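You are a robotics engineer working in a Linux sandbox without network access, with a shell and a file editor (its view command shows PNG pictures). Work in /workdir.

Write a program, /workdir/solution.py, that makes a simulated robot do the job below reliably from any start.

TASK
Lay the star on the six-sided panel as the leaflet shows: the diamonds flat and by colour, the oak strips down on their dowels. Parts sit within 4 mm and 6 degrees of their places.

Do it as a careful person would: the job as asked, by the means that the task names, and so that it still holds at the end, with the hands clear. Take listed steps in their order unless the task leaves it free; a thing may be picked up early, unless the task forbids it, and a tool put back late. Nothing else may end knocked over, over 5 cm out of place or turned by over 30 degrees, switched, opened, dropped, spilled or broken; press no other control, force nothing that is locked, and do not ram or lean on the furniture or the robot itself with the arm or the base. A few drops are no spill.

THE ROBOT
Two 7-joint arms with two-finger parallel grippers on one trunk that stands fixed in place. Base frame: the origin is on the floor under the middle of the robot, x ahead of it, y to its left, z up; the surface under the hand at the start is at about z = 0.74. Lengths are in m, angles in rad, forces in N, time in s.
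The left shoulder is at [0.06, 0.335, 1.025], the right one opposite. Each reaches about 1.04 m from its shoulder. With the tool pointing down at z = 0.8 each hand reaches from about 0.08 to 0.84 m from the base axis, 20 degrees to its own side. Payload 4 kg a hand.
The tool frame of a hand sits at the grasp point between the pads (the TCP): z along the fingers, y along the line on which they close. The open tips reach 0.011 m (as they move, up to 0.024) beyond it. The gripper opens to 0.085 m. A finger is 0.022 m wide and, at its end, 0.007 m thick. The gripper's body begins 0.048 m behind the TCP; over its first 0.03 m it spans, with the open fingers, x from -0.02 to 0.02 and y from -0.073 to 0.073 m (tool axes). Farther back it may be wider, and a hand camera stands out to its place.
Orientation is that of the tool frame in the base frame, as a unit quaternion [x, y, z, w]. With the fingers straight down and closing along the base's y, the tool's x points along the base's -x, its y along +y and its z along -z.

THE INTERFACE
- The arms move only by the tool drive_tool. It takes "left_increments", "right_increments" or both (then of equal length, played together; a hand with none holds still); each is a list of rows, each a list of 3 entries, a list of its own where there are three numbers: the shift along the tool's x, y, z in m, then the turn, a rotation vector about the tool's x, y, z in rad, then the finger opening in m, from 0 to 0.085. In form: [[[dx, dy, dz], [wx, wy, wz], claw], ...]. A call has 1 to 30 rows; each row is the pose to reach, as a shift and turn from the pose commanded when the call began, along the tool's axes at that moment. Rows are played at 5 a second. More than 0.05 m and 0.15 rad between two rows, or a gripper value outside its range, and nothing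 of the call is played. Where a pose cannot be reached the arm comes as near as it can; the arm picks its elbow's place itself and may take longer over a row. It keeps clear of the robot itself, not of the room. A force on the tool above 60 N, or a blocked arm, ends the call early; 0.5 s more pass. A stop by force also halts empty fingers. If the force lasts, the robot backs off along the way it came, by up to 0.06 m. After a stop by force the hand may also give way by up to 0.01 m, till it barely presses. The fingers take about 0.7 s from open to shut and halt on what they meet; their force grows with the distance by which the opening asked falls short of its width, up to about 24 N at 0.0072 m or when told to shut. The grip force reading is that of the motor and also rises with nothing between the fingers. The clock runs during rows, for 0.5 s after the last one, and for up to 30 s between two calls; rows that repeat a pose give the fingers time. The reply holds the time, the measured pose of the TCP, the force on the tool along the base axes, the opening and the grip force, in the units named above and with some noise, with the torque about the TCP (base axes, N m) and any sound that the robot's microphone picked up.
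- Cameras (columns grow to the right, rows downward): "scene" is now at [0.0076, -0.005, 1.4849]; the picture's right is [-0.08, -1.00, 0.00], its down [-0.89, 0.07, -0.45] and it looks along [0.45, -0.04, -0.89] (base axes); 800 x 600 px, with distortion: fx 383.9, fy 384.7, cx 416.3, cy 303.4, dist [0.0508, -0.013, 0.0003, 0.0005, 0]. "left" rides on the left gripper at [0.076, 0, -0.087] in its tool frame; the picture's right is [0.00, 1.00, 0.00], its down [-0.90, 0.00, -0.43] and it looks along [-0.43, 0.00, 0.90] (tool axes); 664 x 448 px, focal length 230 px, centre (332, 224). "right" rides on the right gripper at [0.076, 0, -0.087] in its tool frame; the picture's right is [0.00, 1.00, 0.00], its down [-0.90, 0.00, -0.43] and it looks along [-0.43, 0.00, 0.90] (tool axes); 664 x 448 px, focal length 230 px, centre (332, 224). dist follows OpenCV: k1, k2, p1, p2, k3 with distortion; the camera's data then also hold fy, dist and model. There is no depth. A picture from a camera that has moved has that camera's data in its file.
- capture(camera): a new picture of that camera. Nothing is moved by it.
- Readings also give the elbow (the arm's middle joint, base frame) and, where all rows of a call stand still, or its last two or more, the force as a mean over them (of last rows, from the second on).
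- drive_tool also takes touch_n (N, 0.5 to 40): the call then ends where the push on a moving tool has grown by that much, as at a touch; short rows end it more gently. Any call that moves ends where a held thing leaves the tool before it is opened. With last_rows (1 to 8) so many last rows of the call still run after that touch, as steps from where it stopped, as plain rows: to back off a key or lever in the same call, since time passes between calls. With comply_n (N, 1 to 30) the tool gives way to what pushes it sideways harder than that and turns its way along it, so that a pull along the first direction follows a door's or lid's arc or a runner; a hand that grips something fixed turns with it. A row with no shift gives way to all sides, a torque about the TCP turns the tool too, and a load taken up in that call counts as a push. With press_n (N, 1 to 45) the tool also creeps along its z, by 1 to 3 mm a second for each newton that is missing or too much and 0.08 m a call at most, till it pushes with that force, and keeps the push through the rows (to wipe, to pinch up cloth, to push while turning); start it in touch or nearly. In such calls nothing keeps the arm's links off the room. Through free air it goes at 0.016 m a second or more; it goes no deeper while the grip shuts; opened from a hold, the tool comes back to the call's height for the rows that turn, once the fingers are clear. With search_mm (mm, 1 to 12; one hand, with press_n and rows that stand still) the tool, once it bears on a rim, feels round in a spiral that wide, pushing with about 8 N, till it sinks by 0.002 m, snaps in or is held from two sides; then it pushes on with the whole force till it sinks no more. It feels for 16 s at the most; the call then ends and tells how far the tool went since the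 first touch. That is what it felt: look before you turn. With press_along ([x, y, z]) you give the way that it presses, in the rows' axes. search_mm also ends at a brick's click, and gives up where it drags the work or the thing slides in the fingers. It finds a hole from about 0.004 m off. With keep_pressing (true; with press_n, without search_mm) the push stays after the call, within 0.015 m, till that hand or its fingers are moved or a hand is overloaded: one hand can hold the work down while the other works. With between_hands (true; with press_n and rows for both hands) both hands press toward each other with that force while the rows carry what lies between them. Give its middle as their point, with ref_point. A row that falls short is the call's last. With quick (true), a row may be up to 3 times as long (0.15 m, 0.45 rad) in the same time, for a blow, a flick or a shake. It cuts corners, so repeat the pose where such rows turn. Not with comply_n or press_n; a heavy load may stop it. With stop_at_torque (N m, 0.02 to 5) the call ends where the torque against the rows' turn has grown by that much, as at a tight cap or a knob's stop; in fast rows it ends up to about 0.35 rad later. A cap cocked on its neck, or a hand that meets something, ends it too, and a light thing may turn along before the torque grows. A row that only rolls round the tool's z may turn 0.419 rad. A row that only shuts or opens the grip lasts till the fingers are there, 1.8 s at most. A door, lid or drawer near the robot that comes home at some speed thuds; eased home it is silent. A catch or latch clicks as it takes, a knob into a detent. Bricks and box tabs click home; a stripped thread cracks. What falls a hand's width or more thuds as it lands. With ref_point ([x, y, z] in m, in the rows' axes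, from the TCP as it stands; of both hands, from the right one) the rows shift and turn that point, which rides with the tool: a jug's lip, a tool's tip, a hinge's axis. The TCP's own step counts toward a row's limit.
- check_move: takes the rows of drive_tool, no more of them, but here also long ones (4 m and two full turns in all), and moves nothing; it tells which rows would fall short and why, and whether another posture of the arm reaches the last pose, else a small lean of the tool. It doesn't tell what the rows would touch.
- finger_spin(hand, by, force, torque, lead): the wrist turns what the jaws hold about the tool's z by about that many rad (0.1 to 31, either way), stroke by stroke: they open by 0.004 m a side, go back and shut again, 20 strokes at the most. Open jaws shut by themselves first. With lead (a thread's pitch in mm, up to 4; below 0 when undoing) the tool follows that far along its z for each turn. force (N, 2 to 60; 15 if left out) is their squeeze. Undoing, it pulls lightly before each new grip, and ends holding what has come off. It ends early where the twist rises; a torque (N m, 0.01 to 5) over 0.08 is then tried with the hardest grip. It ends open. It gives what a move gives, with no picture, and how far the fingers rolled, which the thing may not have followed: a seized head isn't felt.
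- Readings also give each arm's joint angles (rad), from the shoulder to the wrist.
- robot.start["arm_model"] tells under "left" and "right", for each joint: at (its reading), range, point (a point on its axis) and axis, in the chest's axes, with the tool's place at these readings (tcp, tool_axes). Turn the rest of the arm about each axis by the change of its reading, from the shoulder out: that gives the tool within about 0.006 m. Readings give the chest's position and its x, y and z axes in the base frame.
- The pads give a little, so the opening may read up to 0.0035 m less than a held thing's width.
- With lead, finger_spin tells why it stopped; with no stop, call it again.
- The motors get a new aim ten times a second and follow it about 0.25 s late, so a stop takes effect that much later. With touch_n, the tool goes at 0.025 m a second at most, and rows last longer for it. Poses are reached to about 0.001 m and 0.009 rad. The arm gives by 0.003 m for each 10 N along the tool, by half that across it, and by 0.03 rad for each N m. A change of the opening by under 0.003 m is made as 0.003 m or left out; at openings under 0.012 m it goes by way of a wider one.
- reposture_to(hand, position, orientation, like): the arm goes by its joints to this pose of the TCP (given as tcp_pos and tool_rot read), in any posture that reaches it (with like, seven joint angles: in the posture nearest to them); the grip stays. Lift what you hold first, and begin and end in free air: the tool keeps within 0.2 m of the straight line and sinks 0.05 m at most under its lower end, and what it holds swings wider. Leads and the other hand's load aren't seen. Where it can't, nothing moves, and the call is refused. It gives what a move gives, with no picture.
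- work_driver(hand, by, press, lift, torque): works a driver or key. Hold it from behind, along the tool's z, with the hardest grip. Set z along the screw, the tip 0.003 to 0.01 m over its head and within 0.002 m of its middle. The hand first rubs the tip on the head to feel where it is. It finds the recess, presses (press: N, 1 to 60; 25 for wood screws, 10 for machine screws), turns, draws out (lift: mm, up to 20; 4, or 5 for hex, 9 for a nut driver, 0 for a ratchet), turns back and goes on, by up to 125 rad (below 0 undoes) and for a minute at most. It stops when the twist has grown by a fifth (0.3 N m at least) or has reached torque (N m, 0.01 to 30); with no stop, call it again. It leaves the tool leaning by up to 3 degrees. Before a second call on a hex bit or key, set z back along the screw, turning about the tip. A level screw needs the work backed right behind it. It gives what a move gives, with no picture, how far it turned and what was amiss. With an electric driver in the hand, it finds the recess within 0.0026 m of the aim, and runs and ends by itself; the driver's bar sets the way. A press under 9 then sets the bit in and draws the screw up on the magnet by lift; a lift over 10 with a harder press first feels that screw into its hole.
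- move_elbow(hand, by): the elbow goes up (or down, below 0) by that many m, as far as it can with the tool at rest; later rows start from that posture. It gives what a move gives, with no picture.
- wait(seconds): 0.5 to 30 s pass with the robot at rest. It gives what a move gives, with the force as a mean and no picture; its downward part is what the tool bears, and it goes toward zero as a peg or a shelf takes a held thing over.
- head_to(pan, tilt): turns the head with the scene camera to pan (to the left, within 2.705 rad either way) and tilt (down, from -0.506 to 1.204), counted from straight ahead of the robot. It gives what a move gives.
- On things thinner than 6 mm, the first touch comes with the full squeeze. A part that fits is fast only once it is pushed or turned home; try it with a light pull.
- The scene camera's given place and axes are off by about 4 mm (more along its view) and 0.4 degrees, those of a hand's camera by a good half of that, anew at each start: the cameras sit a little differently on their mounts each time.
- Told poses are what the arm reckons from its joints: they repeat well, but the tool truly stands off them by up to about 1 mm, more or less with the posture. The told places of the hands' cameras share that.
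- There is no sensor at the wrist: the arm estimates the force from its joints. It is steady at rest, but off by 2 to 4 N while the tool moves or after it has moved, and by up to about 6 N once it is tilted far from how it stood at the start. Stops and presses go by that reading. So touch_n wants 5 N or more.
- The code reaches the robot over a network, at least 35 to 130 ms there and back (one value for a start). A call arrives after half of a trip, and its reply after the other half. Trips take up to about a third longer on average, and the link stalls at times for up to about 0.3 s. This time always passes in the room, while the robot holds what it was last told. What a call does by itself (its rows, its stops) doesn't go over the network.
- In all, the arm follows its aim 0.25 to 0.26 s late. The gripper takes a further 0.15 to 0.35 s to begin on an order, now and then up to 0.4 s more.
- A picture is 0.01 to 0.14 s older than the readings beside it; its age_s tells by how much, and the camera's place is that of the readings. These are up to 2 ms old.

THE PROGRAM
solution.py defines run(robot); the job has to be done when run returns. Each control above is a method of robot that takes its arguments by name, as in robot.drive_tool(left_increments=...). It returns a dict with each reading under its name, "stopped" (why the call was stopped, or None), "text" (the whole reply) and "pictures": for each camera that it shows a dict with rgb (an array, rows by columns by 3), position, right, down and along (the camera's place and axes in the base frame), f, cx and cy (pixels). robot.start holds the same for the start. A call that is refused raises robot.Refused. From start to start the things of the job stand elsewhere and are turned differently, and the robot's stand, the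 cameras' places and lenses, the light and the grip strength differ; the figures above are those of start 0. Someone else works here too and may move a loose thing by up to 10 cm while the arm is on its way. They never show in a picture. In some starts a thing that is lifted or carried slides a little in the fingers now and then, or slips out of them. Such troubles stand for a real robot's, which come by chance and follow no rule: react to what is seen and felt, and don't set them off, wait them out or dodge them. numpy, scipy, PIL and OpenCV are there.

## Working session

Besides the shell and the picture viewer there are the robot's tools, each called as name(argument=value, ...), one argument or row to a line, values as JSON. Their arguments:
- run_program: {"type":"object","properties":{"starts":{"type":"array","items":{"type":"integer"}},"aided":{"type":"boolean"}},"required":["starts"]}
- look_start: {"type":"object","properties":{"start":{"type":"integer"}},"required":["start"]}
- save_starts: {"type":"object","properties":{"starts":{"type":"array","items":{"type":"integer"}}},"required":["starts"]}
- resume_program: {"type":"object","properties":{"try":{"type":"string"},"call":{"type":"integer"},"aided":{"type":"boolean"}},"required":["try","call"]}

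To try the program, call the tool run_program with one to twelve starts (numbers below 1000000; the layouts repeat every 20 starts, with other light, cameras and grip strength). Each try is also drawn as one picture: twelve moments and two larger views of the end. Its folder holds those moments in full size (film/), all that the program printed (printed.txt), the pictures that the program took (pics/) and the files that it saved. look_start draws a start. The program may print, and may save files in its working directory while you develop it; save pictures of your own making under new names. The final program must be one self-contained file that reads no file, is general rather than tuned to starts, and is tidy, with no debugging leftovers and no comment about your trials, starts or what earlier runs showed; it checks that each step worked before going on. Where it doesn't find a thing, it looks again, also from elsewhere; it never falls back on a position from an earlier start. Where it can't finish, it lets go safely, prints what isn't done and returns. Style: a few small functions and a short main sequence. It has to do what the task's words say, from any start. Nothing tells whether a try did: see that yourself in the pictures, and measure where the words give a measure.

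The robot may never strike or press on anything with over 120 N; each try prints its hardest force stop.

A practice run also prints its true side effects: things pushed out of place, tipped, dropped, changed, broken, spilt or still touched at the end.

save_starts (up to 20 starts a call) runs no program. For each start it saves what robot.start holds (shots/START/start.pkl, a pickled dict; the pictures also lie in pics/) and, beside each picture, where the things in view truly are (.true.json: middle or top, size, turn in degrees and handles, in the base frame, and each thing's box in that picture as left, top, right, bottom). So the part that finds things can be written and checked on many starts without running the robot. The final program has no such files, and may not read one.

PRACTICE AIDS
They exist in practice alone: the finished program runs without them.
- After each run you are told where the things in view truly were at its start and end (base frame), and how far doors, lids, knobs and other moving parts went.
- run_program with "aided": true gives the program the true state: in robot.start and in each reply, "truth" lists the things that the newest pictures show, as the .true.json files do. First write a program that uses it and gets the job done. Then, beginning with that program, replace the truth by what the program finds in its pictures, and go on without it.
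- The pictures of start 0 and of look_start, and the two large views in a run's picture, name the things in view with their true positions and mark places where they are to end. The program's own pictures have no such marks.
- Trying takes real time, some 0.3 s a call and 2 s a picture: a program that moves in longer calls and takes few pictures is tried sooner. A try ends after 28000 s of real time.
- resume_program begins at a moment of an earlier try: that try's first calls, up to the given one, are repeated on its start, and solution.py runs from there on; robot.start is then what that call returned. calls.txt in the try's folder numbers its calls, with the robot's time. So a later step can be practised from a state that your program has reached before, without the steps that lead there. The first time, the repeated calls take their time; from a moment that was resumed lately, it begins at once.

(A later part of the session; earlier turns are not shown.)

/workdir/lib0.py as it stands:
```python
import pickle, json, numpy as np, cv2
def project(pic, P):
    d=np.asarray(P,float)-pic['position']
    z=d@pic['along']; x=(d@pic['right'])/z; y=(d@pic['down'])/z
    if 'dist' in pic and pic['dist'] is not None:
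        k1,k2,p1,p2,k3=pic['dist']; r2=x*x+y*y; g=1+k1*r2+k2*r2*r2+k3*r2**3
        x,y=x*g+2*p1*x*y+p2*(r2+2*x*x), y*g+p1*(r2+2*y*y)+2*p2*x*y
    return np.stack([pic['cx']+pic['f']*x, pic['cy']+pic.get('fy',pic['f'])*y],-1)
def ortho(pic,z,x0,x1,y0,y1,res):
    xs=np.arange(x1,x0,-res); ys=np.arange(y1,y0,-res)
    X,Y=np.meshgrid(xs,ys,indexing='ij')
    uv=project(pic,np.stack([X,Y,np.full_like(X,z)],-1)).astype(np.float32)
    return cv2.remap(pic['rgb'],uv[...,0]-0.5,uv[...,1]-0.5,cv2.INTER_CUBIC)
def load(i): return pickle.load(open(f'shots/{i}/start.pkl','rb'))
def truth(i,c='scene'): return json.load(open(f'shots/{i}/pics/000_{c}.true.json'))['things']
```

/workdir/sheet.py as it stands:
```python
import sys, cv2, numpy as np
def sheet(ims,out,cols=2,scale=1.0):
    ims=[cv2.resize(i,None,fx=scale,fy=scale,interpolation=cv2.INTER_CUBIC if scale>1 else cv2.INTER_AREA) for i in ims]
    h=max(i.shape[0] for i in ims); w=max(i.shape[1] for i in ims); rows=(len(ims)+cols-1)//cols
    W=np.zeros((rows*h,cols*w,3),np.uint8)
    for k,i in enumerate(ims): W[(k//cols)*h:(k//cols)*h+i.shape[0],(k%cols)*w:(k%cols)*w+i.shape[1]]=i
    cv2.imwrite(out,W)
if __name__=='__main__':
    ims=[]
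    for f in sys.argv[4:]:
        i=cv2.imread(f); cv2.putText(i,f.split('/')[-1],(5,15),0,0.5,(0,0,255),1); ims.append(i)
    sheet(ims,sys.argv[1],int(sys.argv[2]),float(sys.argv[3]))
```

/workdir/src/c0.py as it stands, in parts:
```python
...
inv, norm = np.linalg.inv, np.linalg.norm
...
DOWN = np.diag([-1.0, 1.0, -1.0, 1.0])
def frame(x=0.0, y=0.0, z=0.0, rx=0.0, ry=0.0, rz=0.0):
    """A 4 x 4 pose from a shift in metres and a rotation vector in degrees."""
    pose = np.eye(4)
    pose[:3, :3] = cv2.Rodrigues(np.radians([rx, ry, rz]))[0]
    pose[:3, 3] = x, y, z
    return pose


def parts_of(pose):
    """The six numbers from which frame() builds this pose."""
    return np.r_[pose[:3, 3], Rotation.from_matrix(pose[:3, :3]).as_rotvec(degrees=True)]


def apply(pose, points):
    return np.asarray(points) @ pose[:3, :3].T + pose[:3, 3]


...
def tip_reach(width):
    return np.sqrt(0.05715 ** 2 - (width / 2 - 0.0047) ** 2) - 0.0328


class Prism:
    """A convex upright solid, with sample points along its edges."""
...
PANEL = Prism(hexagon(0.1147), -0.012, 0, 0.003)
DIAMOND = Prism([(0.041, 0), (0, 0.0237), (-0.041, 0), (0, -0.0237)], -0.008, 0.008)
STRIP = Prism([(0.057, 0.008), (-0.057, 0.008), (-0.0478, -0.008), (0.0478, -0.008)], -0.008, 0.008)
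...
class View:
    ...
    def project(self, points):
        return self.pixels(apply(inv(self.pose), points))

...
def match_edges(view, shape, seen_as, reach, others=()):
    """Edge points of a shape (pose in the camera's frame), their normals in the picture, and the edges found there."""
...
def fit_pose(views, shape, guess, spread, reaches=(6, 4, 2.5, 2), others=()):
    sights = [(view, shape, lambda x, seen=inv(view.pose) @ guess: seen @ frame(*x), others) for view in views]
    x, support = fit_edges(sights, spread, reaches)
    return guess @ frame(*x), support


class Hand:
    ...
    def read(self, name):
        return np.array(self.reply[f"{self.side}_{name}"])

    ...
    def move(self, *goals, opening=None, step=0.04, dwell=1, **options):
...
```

View /workdir/pics/a.png

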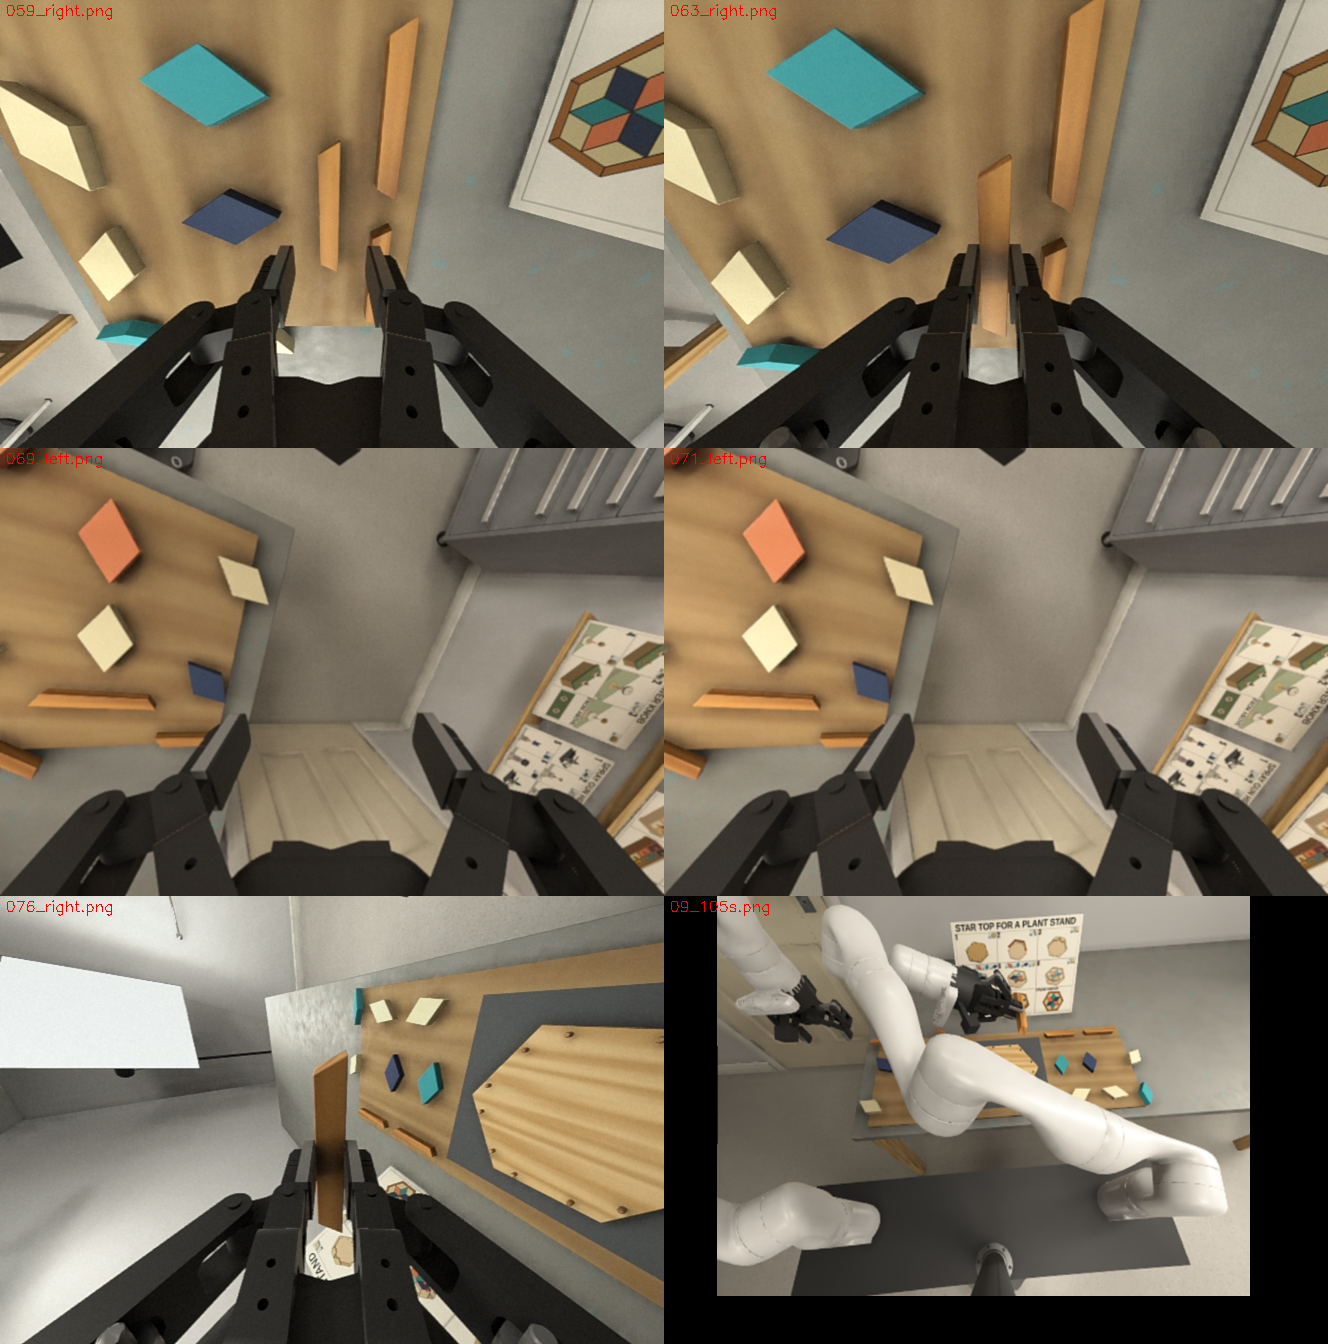

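```bash
cd /workdir; cat > src/e2.py <<'E'

import pickle
np.set_printoptions(precision=2, suppress=True, linewidth=170)
def at(x,y,z,yaw=0): return frame(x,y,z,rz=yaw)@DOWN
def mm(T): return parts_of(T)*[1e3,1e3,1e3,1,1,1]
def run(robot):
    L,R=Hand(robot,'left'),Hand(robot,'right'); h=R; log=[]
    def look():
        r=robot.capture(camera='right')['pictures']['right']; log.append((r,h.mount,h.pose,float(h.read('width')))); pickle.dump(log,open('log.pkl','wb')); return View(*log[-1])
    def st(tag): print(tag,mm(h.pose@DOWN),'F',h.read('wrist_force'),'w',h.read('width'),h.read('finger_force'),(h.reply['stopped'] or '')[:70])
    def rows(d,n=3,**k):
        h.reply=robot.drive_tool(right_increments=[[list(d),[0,0,0],h.opening]]*n,**k)
    L.move(at(.45,.45,1.0,30))
    h.mount=frame(.001,.0015,.0004,.09,0,-.04); panel=frame(.484,-.0785,.761)
    h.move(at(.572,-.363,.85,-90),opening=.04); v=look()
    goal=at(.572,-.363,.81,-90); h.move(goal,dwell=0); print('creep')
    for i in range(3): print(mm(inv(goal)@h.pose)); rows([0,0,0])
    for d in [.0002]*5+[-.0002]*5: rows([0,d,0],2); print(d,mm(inv(goal)@h.pose))
    v2=look()
    pose,s=fit_pose([v,v2],STRIP,frame(.572,-.363,.757,rz=-90),[.003,.003,.001,1,1,3]); print(mm(pose),s)
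    grasp=pose@frame(z=.008-.007+tip_reach(.016))@DOWN
    h.move(grasp@frame(z=-.02),grasp,step=.02); st('down'); look()
    h.move(grasp,opening=0,dwell=0); st('shut'); look()
    held=inv(h.pose)@pose; print(mm(held))
    h.move(grasp@frame(z=-.04),step=.02); st('lift'); look()
    slot=frame(.0913,0,.008,rz=-90)
    for off in ([0,0],[0,.001],[0,.002],[.002,0],[0,-.003],[0,0]):
        h.move(frame(z=.02)@panel@slot@inv(held))
        v=look(); p,s=fit_pose([v],STRIP,h.pose@held,[.004,.001,.001,1,5,1],(4,2.5,2)); held=inv(h.pose)@p
        panel,s2=fit_pose([v],PANEL,panel,[.002,.002,.001,.2,.2,.5],(4,2,2),[(STRIP,p,.001)])
        print('OFF',off,'held',mm(held),s,'panel',mm(panel),s2)
        h.move(panel@slot@frame(*off,.013)@inv(held))
        for z in range(9):
            rows([0,0,.002]); print(z,mm(inv(panel@slot)@h.pose@held),h.read('wrist_force'),h.reply['stopped'])
            if h.read('wrist_force')[2]>12 or (inv(panel@slot)@h.pose@held)[2,3]<.002: break
        look()
        if len(log)<18: h.move(h.pose@frame(z=-.02),step=.005); st('up')
    h.move(h.pose,opening=.026,dwell=3); h.move(h.pose@frame(z=-.04)); v=look()
    panel,s2=fit_pose([v],PANEL,panel,[.002,.002,.001,.2,.2,.5],(4,2,2),[(STRIP,panel@slot,.001)])
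    p,s=fit_pose([v],STRIP,panel@slot,[.002,.002,.005,3,3,3]); print('rel',mm(inv(panel@slot)@p),s,mm(panel))
    h.move(panel@slot@frame(z=.045)@DOWN,opening=0); h.move(panel@slot@frame(z=.02)@DOWN,touch_n=8,step=.002); st('press')
    for z in range(4): rows([0,0,.002]); st('p')
    h.move(panel@slot@frame(0,-.05,.09)@DOWN,opening=.085); look()
E
cat src/c0.py src/e2.py > solution.py
```

```text
(no output)
```

run_program(
  starts=[0],
  aided=true,
)

```text
start 0: the program ran to its end; ended at 106 s after 103 calls; force stops 0; side effects: none; picture: runs/005_start0/film.png
truly, at the start (base frame, m): oak edge strip middle [0.617, -0.293, 0.757], turned -90.0 degrees; oak edge strip middle [0.639, 0.114, 0.757], turned -134.0 degrees; oak edge strip middle [0.617, -0.433, 0.757], turned -90.0 degrees; oak edge strip middle [0.635, 0.324, 0.757], turned 90.0 degrees; oak edge strip middle [0.572, -0.363, 0.757], turned -90.0 degrees; oak edge strip middle [0.572, 0.207, 0.757], turned -90.0 degrees; teal diamond middle [0.49, -0.273, 0.757], turned -6.0 degrees; orange diamond middle [0.385, 0.212, 0.757], turned 1.0 degrees; blue diamond middle [0.536, 0.322, 0.757], turned -135.0 degrees; teal diamond middle [0.359, -0.512, 0.756], turned 173.0 degrees; orange diamond middle [0.332, 0.127, 0.757], turned -62.0 degrees; blue diamond middle [0.49, -0.368, 0.757], turned 3.0 degrees; cream diamond middle [0.37, -0.306, 0.757], turned 113.0 degrees; cream diamond middle [0.369, -0.417, 0.757], turned 69.0 degrees; cream diamond middle [0.382, 0.345, 0.757], turned 61.0 degrees; cream diamond middle [0.517, 0.092, 0.757], turned 84.0 degrees
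truly, at the end (base frame, m): oak edge strip middle [0.617, -0.293, 0.757], turned -90.0 degrees; oak edge strip middle [0.639, 0.114, 0.757], turned -134.0 degrees; oak edge strip middle [0.617, -0.433, 0.757], turned -90.0 degrees; oak edge strip middle [0.635, 0.324, 0.757], turned 90.0 degrees; oak edge strip middle [0.578, -0.078, 0.769], turned -90.0 degrees; oak edge strip middle [0.572, 0.207, 0.757], turned -90.0 degrees; teal diamond middle [0.49, -0.273, 0.757], turned -6.0 degrees; orange diamond middle [0.385, 0.212, 0.757], turned 1.0 degrees; blue diamond middle [0.536, 0.322, 0.757], turned -135.0 degrees; teal diamond middle [0.359, -0.512, 0.756], turned 172.0 degrees; orange diamond middle [0.332, 0.127, 0.757], turned -62.0 degrees; blue diamond middle [0.49, -0.368, 0.757], turned 3.0 degrees; cream diamond middle [0.37, -0.306, 0.757], turned 114.0 degrees; cream diamond middle [0.369, -0.417, 0.757], turned 69.0 degrees; cream diamond middle [0.382, 0.345, 0.757], turned 61.0 degrees; cream diamond middle [0.517, 0.092, 0.757], turned 85.0 degrees
814.2   -0.13  -0.13 -89.6 ] F [ 2.1 -1.   1. ] w 0.0158 23.4 
OFF [0.002, 0] held [ -1.27  -0.34  26.18  -0.54 179.96   0.87] 0.9317103833290893 panel [485.22 -78.35 760.65  -0.1    0.09  -0.08] 0.9532894116157458
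0 [ 1.74 -0.34 11.02  0.1  -0.18 -0.43] [ 1.  -1.9  1.1] None
1 [ 2.44  0.07  9.12  0.1  -0.18 -0.43] [ 0.9 -1.5  1.2] None
2 [ 2.24 -0.03  7.72  0.1  -0.18 -0.43] [ 0.5 -0.1  2.4] None
3 [ 2.24 -0.03  7.72  0.1  -0.18 -0.43] [ 0.4 -0.3  4.4] None
4 [ 2.14  0.07  7.62  0.1  -0.18 -0.43] [-0.8 -0.8  7.8] None
5 [ 2.04  0.27  7.62  0.1  -0.18 -0.43] [-1.7 -1.5 11.1] None
6 [ 1.84  0.47  7.62  0.1  -0.18 -0.43] [-2.9 -2.1 14.3] None
up [576.4  -79.   814.1    0.25  -0.64 -90.16] F [ 1.4 -0.9  0.6] w 0.0158 23.8 
OFF [0, -0.003] held [  -1.05   -0.29   26.17    0.52 -179.98   -1.06] 0.946455882262099 panel [485.65 -78.15 760.75  -0.1    0.1   -0.02] 0.9462502725078944
0 [-0.33 -2.25 10.44 -0.08 -0.05  0.09] [ 0.1 -1.6  1.3] None
1 [-0.14 -2.34  8.54 -0.08 -0.05  0.09] [ 2.4 -1.3  0.9] None
2 [-0.24 -2.14  7.54 -0.08 -0.05  0.01] [ 0.  -1.2  2.6] None
3 [-0.3  -2.1   7.45 -0.   -0.13  0.09] [-1.2 -1.8  5.9] None
4 [-0.34 -2.09  7.44  0.24 -0.04  0.01] [-0.3 -1.6  8.5] None
5 [-0.54 -1.97  7.45  0.08 -0.05  0.01] [-2.5 -2.7 12.4] None
up [574.1  -76.7  815.4    0.25  -0.51 -89.59] F [ 3.9  0.1 -1.5] w 0.0158 24.0 
OFF [0, 0] held [ -1.3   -0.59  26.22  -0.56 179.9    1.39] 0.9381373938712039 panel [485.65 -78.16 760.65  -0.11   0.1    0.  ] 0.9440593195475189
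0 [ 0.37  0.34 10.98  0.11  0.26 -0.03] [ 2.2 -1.4  1.1] None
1 [ 0.27  0.14  8.98  0.11  0.26 -0.03] [ 1.6 -2.9  0.3] None
2 [ 0.07  0.45  6.68  0.11  0.26 -0.03] [1.8 1.  1.1] None
3 [ 0.06  0.45  4.48  0.11  0.26 -0.03] [1.1 0.  0.3] None
4 [ 0.26  0.35  2.48  0.11  0.26 -0.03] [ 1.3 -0.6 -0.2] None
5 [ 0.25  0.36  0.48  0.11  0.26 -0.03] [ 1.6 -2.3 -1.2] None
up [577.5  -77.   815.5    0.89  -0.64 -89.67] F [ 0.2 -0.8 -0.9] w 0.0158 23.7 
rel [ 0.75  0.15 -0.95 -1.94 -1.29 -0.2 ] 0.8855519609181516 [486.42 -77.91 760.95  -0.14   0.18   0.16]
press [578.   -77.6  800.7   -0.13  -0.13 -90.  ] F [ 2.  -0.3  3. ] w 0.0 19.0 stopped in row 11 (right hand): the force on the tool changed by as mu
p [578.   -77.5  800.6   -0.    -0.13 -90.  ] F [ 1.3 -0.7  6.1] w 0.0 14.1 
p [578.1  -77.4  800.6   -0.    -0.13 -90.  ] F [ 0.3 -1.4  9. ] w 0.0 14.5 
p [578.2  -77.4  800.6   -0.    -0.13 -90.  ] F [-0.8 -2.  12.5] w 0.0 14.0 
p [578.3  -77.3  800.6    0.13  -0.25 -90.  ] F [-1.5 -2.6 15.7] w 0.0 13.6
```

```bash
cd /workdir; d=$(ls -d runs/* | tail -1); head -75 $d/printed.txt; ls $d/pics/*.png | tr '\n' ' '
```

```text
creep
[ 0.   -0.1   0.5  -0.    0.32  0.  ]
[-0.3  -0.3   0.1  -0.08  0.24  0.  ]
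[-0.3  -0.3   0.2  -0.08  0.24  0.  ]
0.0002 [-0.5   0.6   0.   -0.08  0.24  0.  ]
0.0002 [-0.6   0.6   0.   -0.08  0.24  0.  ]
0.0002 [-0.6   0.6   0.   -0.08  0.24  0.  ]
0.0002 [-0.6   0.6   0.   -0.08  0.24  0.  ]
0.0002 [-0.6   0.6   0.   -0.08  0.24  0.  ]
-0.0002 [-0.6   0.6   0.   -0.08  0.24  0.  ]
-0.0002 [-0.6   0.6   0.   -0.08  0.24  0.  ]
-0.0002 [-0.6   0.6   0.   -0.08  0.24  0.  ]
-0.0002 [-0.6   0.6   0.   -0.08  0.24  0.  ]
-0.0002 [-0.6   0.6   0.   -0.08  0.24  0.  ]
[ 571.36 -362.78  756.4    -0.25   -0.21  -90.2 ] 0.8206581997757857
down [ 570.5  -362.3   781.3    -0.13   -0.13  -90.  ] F [ 0.6 -0.2  1.9] w 0.04 0.1 
shut [ 571.8  -362.9   782.4    -0.38   -0.38  -90.4 ] F [ 2.2 -1.   2.7] w 0.0158 23.6 
[   0.33   -0.44   26.     -0.31 -179.8    -0.04]
lift [ 571.   -361.8   821.9    -0.38   -0.38  -90.4 ] F [ 1.7 -0.3  0.4] w 0.0158 23.8 
OFF [0, 0] held [  -1.26   -0.19   26.33    0.3  -179.56   -0.17] 0.9416743776165465 panel [484.11 -78.08 760.62  -0.01   0.02  -0.04] 0.9381978104558055
0 [ 0.84  0.3  11.19 -0.09 -0.04 -0.15] [4.2 0.8 0.8] None
1 [ 0.7   0.46  9.19 -0.17  0.05 -0.15] [ 2.7 -0.1  0.7] None
2 [ 0.6   0.56  6.99 -0.17  0.05 -0.15] [ 1.8 -1.5  1.7] None
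3 [ 0.7   0.46  4.99 -0.17  0.05 -0.15] [ 0.7  2.  -0.9] None
4 [ 0.6   0.17  2.99 -0.17  0.05 -0.15] [ 1.9 -0.5  0.7] None
5 [ 0.73  0.3   0.69 -0.09 -0.04 -0.15] [ 2.4 -1.6 -0.2] None
up [576.2  -77.6  816.5   -0.38  -0.25 -90.  ] F [ 1.2 -2.3 -0.8] w 0.0158 24.1 
OFF [0, 0.001] held [  -1.39    0.13   26.36    0.32 -179.84   -0.32] 0.9161197989221099 panel [484.34 -78.53 760.81  -0.06   0.07  -0.06] 0.9475919103136872
0 [ 0.51  1.59 11.46  0.36 -0.27 -0.15] [ 1.7  0.  -0.6] None
1 [ 0.61  1.49  9.46  0.36 -0.27 -0.15] [ 3.4 -0.6  0. ] None
2 [ 0.51  1.49  7.56  0.36 -0.27 -0.15] [1.6 0.8 0.5] None
3 [ 0.21  1.19  6.66  0.36 -0.27 -0.15] [-0.1  1.4  3.8] None
4 [ 0.11  1.02  6.26  0.19 -0.27 -0.15] [-1.7  0.8  6.7] None
5 [ 0.6   1.57  1.76  0.52 -0.26 -0.15] [ 0.6 -0.2 -0.6] None
up [576.8  -77.3  816.7    0.13  -0.89 -90.  ] F [ 1.5  0.3 -1.3] w 0.0158 23.4 
OFF [0, 0.002] held [  -1.55   -0.26   26.17    0.44 -179.75   -0.37] 0.9375003266041311 panel [485.39 -78.55 760.78  -0.09   0.11  -0.09] 0.9495578370916103
0 [-0.45  1.83 11.23 -0.13  0.18  0.22] [ 3.  -0.3  0.1] None
1 [-0.35  2.03  9.23 -0.13  0.18  0.22] [ 1.5 -1.1  0.1] None
2 [-0.36  2.23  7.93 -0.13  0.18  0.22] [ 2.7 -0.7  0.7] None
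3 [-0.41  2.33  7.84 -0.13 -0.15  0.14] [ 1.7 -1.   4.5] None
4 [-0.48  2.43  7.74 -0.13  0.01  0.22] [ 1.1 -0.6  7.9] None
5 [-0.48  2.53  7.74 -0.13  0.01  0.22] [ 0.5 -1.1  9.4] None
6 [-0.56  2.61  7.63  0.03  0.18  0.22] [ 1.1 -1.6 12.2] None
up [579.4  -77.   814.2   -0.13  -0.13 -89.6 ] F [ 2.1 -1.   1. ] w 0.0158 23.4 
OFF [0.002, 0] held [ -1.27  -0.34  26.18  -0.54 179.96   0.87] 0.9317103833290893 panel [485.22 -78.35 760.65  -0.1    0.09  -0.08] 0.9532894116157458
0 [ 1.74 -0.34 11.02  0.1  -0.18 -0.43] [ 1.  -1.9  1.1] None
1 [ 2.44  0.07  9.12  0.1  -0.18 -0.43] [ 0.9 -1.5  1.2] None
2 [ 2.24 -0.03  7.72  0.1  -0.18 -0.43] [ 0.5 -0.1  2.4] None
3 [ 2.24 -0.03  7.72  0.1  -0.18 -0.43] [ 0.4 -0.3  4.4] None
4 [ 2.14  0.07  7.62  0.1  -0.18 -0.43] [-0.8 -0.8  7.8] None
5 [ 2.04  0.27  7.62  0.1  -0.18 -0.43] [-1.7 -1.5 11.1] None
6 [ 1.84  0.47  7.62  0.1  -0.18 -0.43] [-2.9 -2.1 14.3] None
up [576.4  -79.   814.1    0.25  -0.64 -90.16] F [ 1.4 -0.9  0.6] w 0.0158 23.8 
OFF [0, -0.003] held [  -1.05   -0.29   26.17    0.52 -179.98   -1.06] 0.946455882262099 panel [485.65 -78.15 760.75  -0.1    0.1   -0.02] 0.9462502725078944
0 [-0.33 -2.25 10.44 -0.08 -0.05  0.09] [ 0.1 -1.6  1.3] None
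1 [-0.14 -2.34  8.54 -0.08 -0.05  0.09] [ 2.4 -1.3  0.9] None
2 [-0.24 -2.14  7.54 -0.08 -0.05  0.01] [ 0.  -1.2  2.6] None
3 [-0.3  -2.1   7.45 -0.   -0.13  0.09] [-1.2 -1.8  5.9] None
4 [-0.34 -2.09  7.44  0.24 -0.04  0.01] [-0.3 -1.6  8.5] None
5 [-0.54 -1.97  7.45  0.08 -0.05  0.01] [-2.5 -2.7 12.4] None
up [574.1  -76.7  815.4    0.25  -0.51 -89.59] F [ 3.9  0.1 -1.5] w 0.0158 24.0 
OFF [0, 0] held [ -1.3   -0.59  26.22  -0.56 179.9    1.39] 0.9381373938712039 panel [485.65 -78.16 760.65  -0.11   0.1    0.  ] 0.9440593195475189
0 [ 0.37  0.34 10.98  0.11  0.26 -0.03] [ 2.2 -1.4  1.1] None
1 [ 0.27  0.14  8.98  0.11  0.26 -0.03] [ 1.6 -2.9  0.3] None
2 [ 0.07  0.45  6.68  0.11  0.26 -0.03] [1.8 1.  1.1] None
3 [ 0.06  0.45  4.48  0.11  0.26 -0.03] [1.1 0.  0.3] None
4 [ 0.26  0.35  2.48  0.11  0.26 -0.03] [ 1.3 -0.6 -0.2] None
5 [ 0.25  0.36  0.48  0.11  0.26 -0.03] [ 1.6 -2.3 -1.2] None
up [577.5  -77.   815.5    0.89  -0.64 -89.67] F [ 0.2 -0.8 -0.9] w 0.0158 23.7 
rel [ 0.75  0.15 -0.95 -1.94 -1.29 -0.2 ] 0.8855519609181516 [486.42 -77.91 760.95  -0.14   0.18   0.16]
press [578.   -77.6  800.7   -0.13  -0.13 -90.  ] F [ 2.  -0.3  3. ] w 0.0 19.0 stopped in row 11 (right hand): the force on the tool changed by as mu
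p [578.   -77.5  800.6   -0.    -0.13 -90.  ] F [ 1.3 -0.7  6.1] w 0.0 14.1 
p [578.1  -77.4  800.6   -0.    -0.13 -90.  ] F [ 0.3 -1.4  9. ] w 0.0 14.5 
p [578.2  -77.4  800.6   -0.    -0.13 -90.  ] F [-0.8 -2.  12.5] w 0.0 14.0 
p [578.3  -77.3  800.6    0.13  -0.25 -90.  ] F [-1.5 -2.6 15.7] w 0.0 13.6 
runs/005_start0/pics/000_left.png runs/005_start0/pics/000_right.png runs/005_start0/pics/000_scene.png runs/005_start0/pics/004_right.png runs/005_start0/pics/021_right.png runs/005_start0/pics/023_right.png runs/005_start0/pics/026_right.png runs/005_start0/pics/028_right.png runs/005_start0/pics/030_right.png runs/005_start0/pics/040_right.png runs/005_start0/pics/043_right.png runs/005_start0/pics/052_right.png runs/005_start0/pics/056_right.png runs/005_start0/pics/066_right.png runs/005_start0/pics/070_right.png runs/005_start0/pics/080_right.png runs/005_start0/pics/084_right.png runs/005_start0/pics/093_right.png runs/005_start0/pics/097_right.png runs/005_start0/pics/106_right.png runs/005_start0/pics/111_right.png runs/005_start0/pics/121_right.png 
```

```bash
cd /workdir; cat > m2.py <<'E'
import sys; sys.path.insert(0,'src')
from c0 import *
import c0, pickle
from lib0 import load, truth
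from scipy.optimize import least_squares
np.set_printoptions(precision=2, suppress=True, linewidth=170)
def mm(T): return parts_of(T)*[1e3,1e3,1e3,1,1,1]
mount=frame(.001,.0015,.0004,.09,0,-.04)
V=[View(*l) for l in pickle.load(open('runs/005_start0/log.pkl','rb'))]
log=pickle.load(open('runs/002_start0/log.pkl','rb')); W=[View(list(r['pictures'].values())[0],mount) for r in log[:-1]]
def sized(views,make,d0,guess,spread=[.003,.003,.0002,.1,.1,3]):
    pose,s=fit_pose(views,make(d0),guess,spread); d=np.array(d0,float)
    for it in range(3):
        sh=make(d); F=[match_edges(v,sh,inv(v.pose)@pose,2) for v in views]
        idx=[np.array([np.argmin(norm(sh.points-p,axis=1)) for p in f[0]],int) for f in F]
        def res(x):
            dd=d+x[6:]; s2=make(dd)
            if len(s2.points)!=len(sh.points): raise SystemExit('count')
            r=[((v.project(apply(pose@frame(*(x[:6]*[1e-3,1e-3,1e-3,1,1,1])),s2.points[i]))-f[2])*f[1]).sum(1)*f[3] for v,f,i in zip(views,F,idx)]
            return np.r_[np.concatenate(r),x[2]*20,x[3:5]*10]
        x=least_squares(res,np.zeros(6+len(d)),loss='cauchy',f_scale=.3,diff_step=None).x
        pose=pose@frame(*(x[:6]*[1e-3,1e-3,1e-3,1,1,1])); d=d+x[6:]
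    print(mm(pose),d,s)
dia=lambda d: Prism([(d[0]/2e3,0),(0,d[1]/2e3),(-d[0]/2e3,0),(0,-d[1]/2e3)],.008-d[2]/1e3,.008,.0035)
st=lambda d: Prism([(d[0]/2e3,d[2]/2e3),(-d[0]/2e3,d[2]/2e3),(-d[1]/2e3,-d[2]/2e3),(d[1]/2e3,-d[2]/2e3)],.008-d[3]/1e3,.008,.0035)
for vs in ([V[0]],[V[1]],[V[2]],[W[11]]):
    sized(vs,dia,[82,47.4,16],frame(.49,-.273,.757,rz=-6))
    sized(vs,dia,[82,47.4,16],frame(.49,-.368,.757,rz=3))
for vs in ([V[0]],[V[1]],[V[2]],[W[10]]):
    sized(vs,st,[114,95.5,16,16],frame(.572,-.363,.757,rz=-90))
# leaflet corners (in the 180-degree-turned, doubled pictures)
def ray(v,u,w):
    u,w=663-(u-.5)/2,447-(w-.5)/2; d=v.pose[:3,:3]@np.r_[([u,w]-v.centre)/v.focal,1]; return v.pose[:3,3],d
for pts in ([(7,303,641),(9,238,1433-896)],[(7,1110,630),(9,1186,1428-896)]):
    for k,u,w in pts:
        o,d=ray(W[k],u,w); print('foot',(o+d*(.741-o[2])/d[2])*1e3)
o,d=ray(W[7],301,57); print(o,d)
s=load(0); S=View(s['pictures']['scene'])
def res(x): return np.r_[S.project(x[None])[0]-[350.7,39.5],(W[7].project(x[None])[0]-[663-150,447-28])]
r=least_squares(res,[.85,.1,1.0]); print(r.x*1e3,r.fun)
E
python3 m2.py
```

```text
[ 489.29 -272.81  756.93   -0.01   -0.01   -5.91] [81.72 46.98 15.16] 0.8800262482859801count
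```

```bash
cd /workdir; sed -i 's/,.008,.0035)/,.008,.0046)/g; s/if len(s2.points)!=len(sh.points): raise SystemExit(.count.)/if len(s2.points)!=len(sh.points): return np.full(sum(map(len,idx))+3,1e3)/' m2.py; python3 m2.py
```

```text
[ 489.28 -272.82  756.95   -0.     -0.01   -5.91] [81.65 46.98 15.13] 0.8778969006598832
[ 489.25 -367.37  756.97    0.     -0.01    2.76] [81.3  46.59 14.52] 0.7273617498892344
[ 489.65 -272.88  756.91    0.01   -0.02   -6.04] [81.23 46.86 15.47] 0.7178888491689666
[ 489.51 -367.46  756.96    0.     -0.01    2.92] [80.83 46.55 14.92] 0.6653607445058354
[ 489.46 -272.95  756.87    0.02   -0.03   -6.08] [81.14 46.95 15.55] 0.6663127448476943
[ 489.77 -367.74  756.98    0.     -0.      2.54] [81.66 46.01 15.14] 0.6771910802315168
[ 489.31 -273.19  756.93    0.      0.     -5.94] [81.31 46.89 14.29] 0.7361397334544384
[ 489.26 -367.71  756.96    0.     -0.      3.02] [80.28 46.15 14.95] 0.4536429665535437
[ 571.24 -362.51  757.     -0.      0.    -90.05] [114.01  95.51  15.91  16.  ] 0.888951033811478
[ 571.46 -362.66  756.98    0.     -0.    -90.17] [114.   95.5  15.9  16. ] 0.8531117723889676
[ 571.37 -362.96  756.95   -0.     -0.    -89.93] [114.    95.5   15.91  16.  ] 0.6962511562674538
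[ 570.97 -362.73  756.94    0.02    0.    -90.07] [114.15  95.01  15.89  14.36] 0.7446681162743289
foot [727.28  59.6  741.  ]
foot [728.91  62.25 741.  ]
foot [ 733.47 -367.56  741.  ]
foot [ 735.41 -369.97  741.  ]
[ 0.57 -0.13  0.95] [1.29 0.79 0.24]
[ 878.85   61.13 1005.56] [ 0.76 -0.63  0.39 -0.34]
```

```bash
cd /workdir; cat > dbg.py <<'E'
import cv2, numpy as np
from sheet import sheet
def crop(view, shape, pose, k=5, pad=12, dots=True, size=None):
    A=lambda P: P@pose[:3,:3].T+pose[:3,3]
    uv=view.project(A(shape.corners)); lo=np.maximum(uv.min(0)-pad,0).astype(int); hi=np.minimum(uv.max(0)+pad,view.rgb.shape[1::-1]).astype(int)
    if (hi-lo).min()<3: return np.zeros((10,10,3),np.uint8)
    if size: k=size/max(hi-lo)
    im=cv2.resize(view.rgb[lo[1]:hi[1],lo[0]:hi[0],::-1],None,fx=k,fy=k,interpolation=cv2.INTER_CUBIC)
    eye=(np.linalg.inv(pose)@view.pose)[:3,3]; vis=((shape.normals@eye-shape.offsets)[shape.faces]>0).any(1)
    if dots:
        for p in view.project(A(shape.points[vis])): cv2.circle(im,tuple(((p-lo+.5)*k).astype(int)),1,(255,0,255),-1)
    return im
E
cat > m3.py <<'E'
exec(open('m2.py').read().split('def sized')[0])
from dbg import *
ims=[]
for v,sh,g in [(V[2],DIAMOND,frame(.49,-.273,.757,rz=-6)),(W[11],DIAMOND,frame(.49,-.368,.757,rz=3)),(W[6],DIAMOND,frame(.517,.092,.757,rz=84)),(W[10],STRIP,frame(.572,-.363,.757,rz=-90))]:
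    p,s=fit_pose([v],sh,g,[.003,.003,.0002,.1,.1,3]); ims.append(crop(v,sh,p,size=750)); print(s)
sheet(ims,'pics/a.png',2)
E
python3 m3.py
```

```text
0.7407954834960185
0.4473230500877873
0.7769084394792326
0.7510261702321323
```

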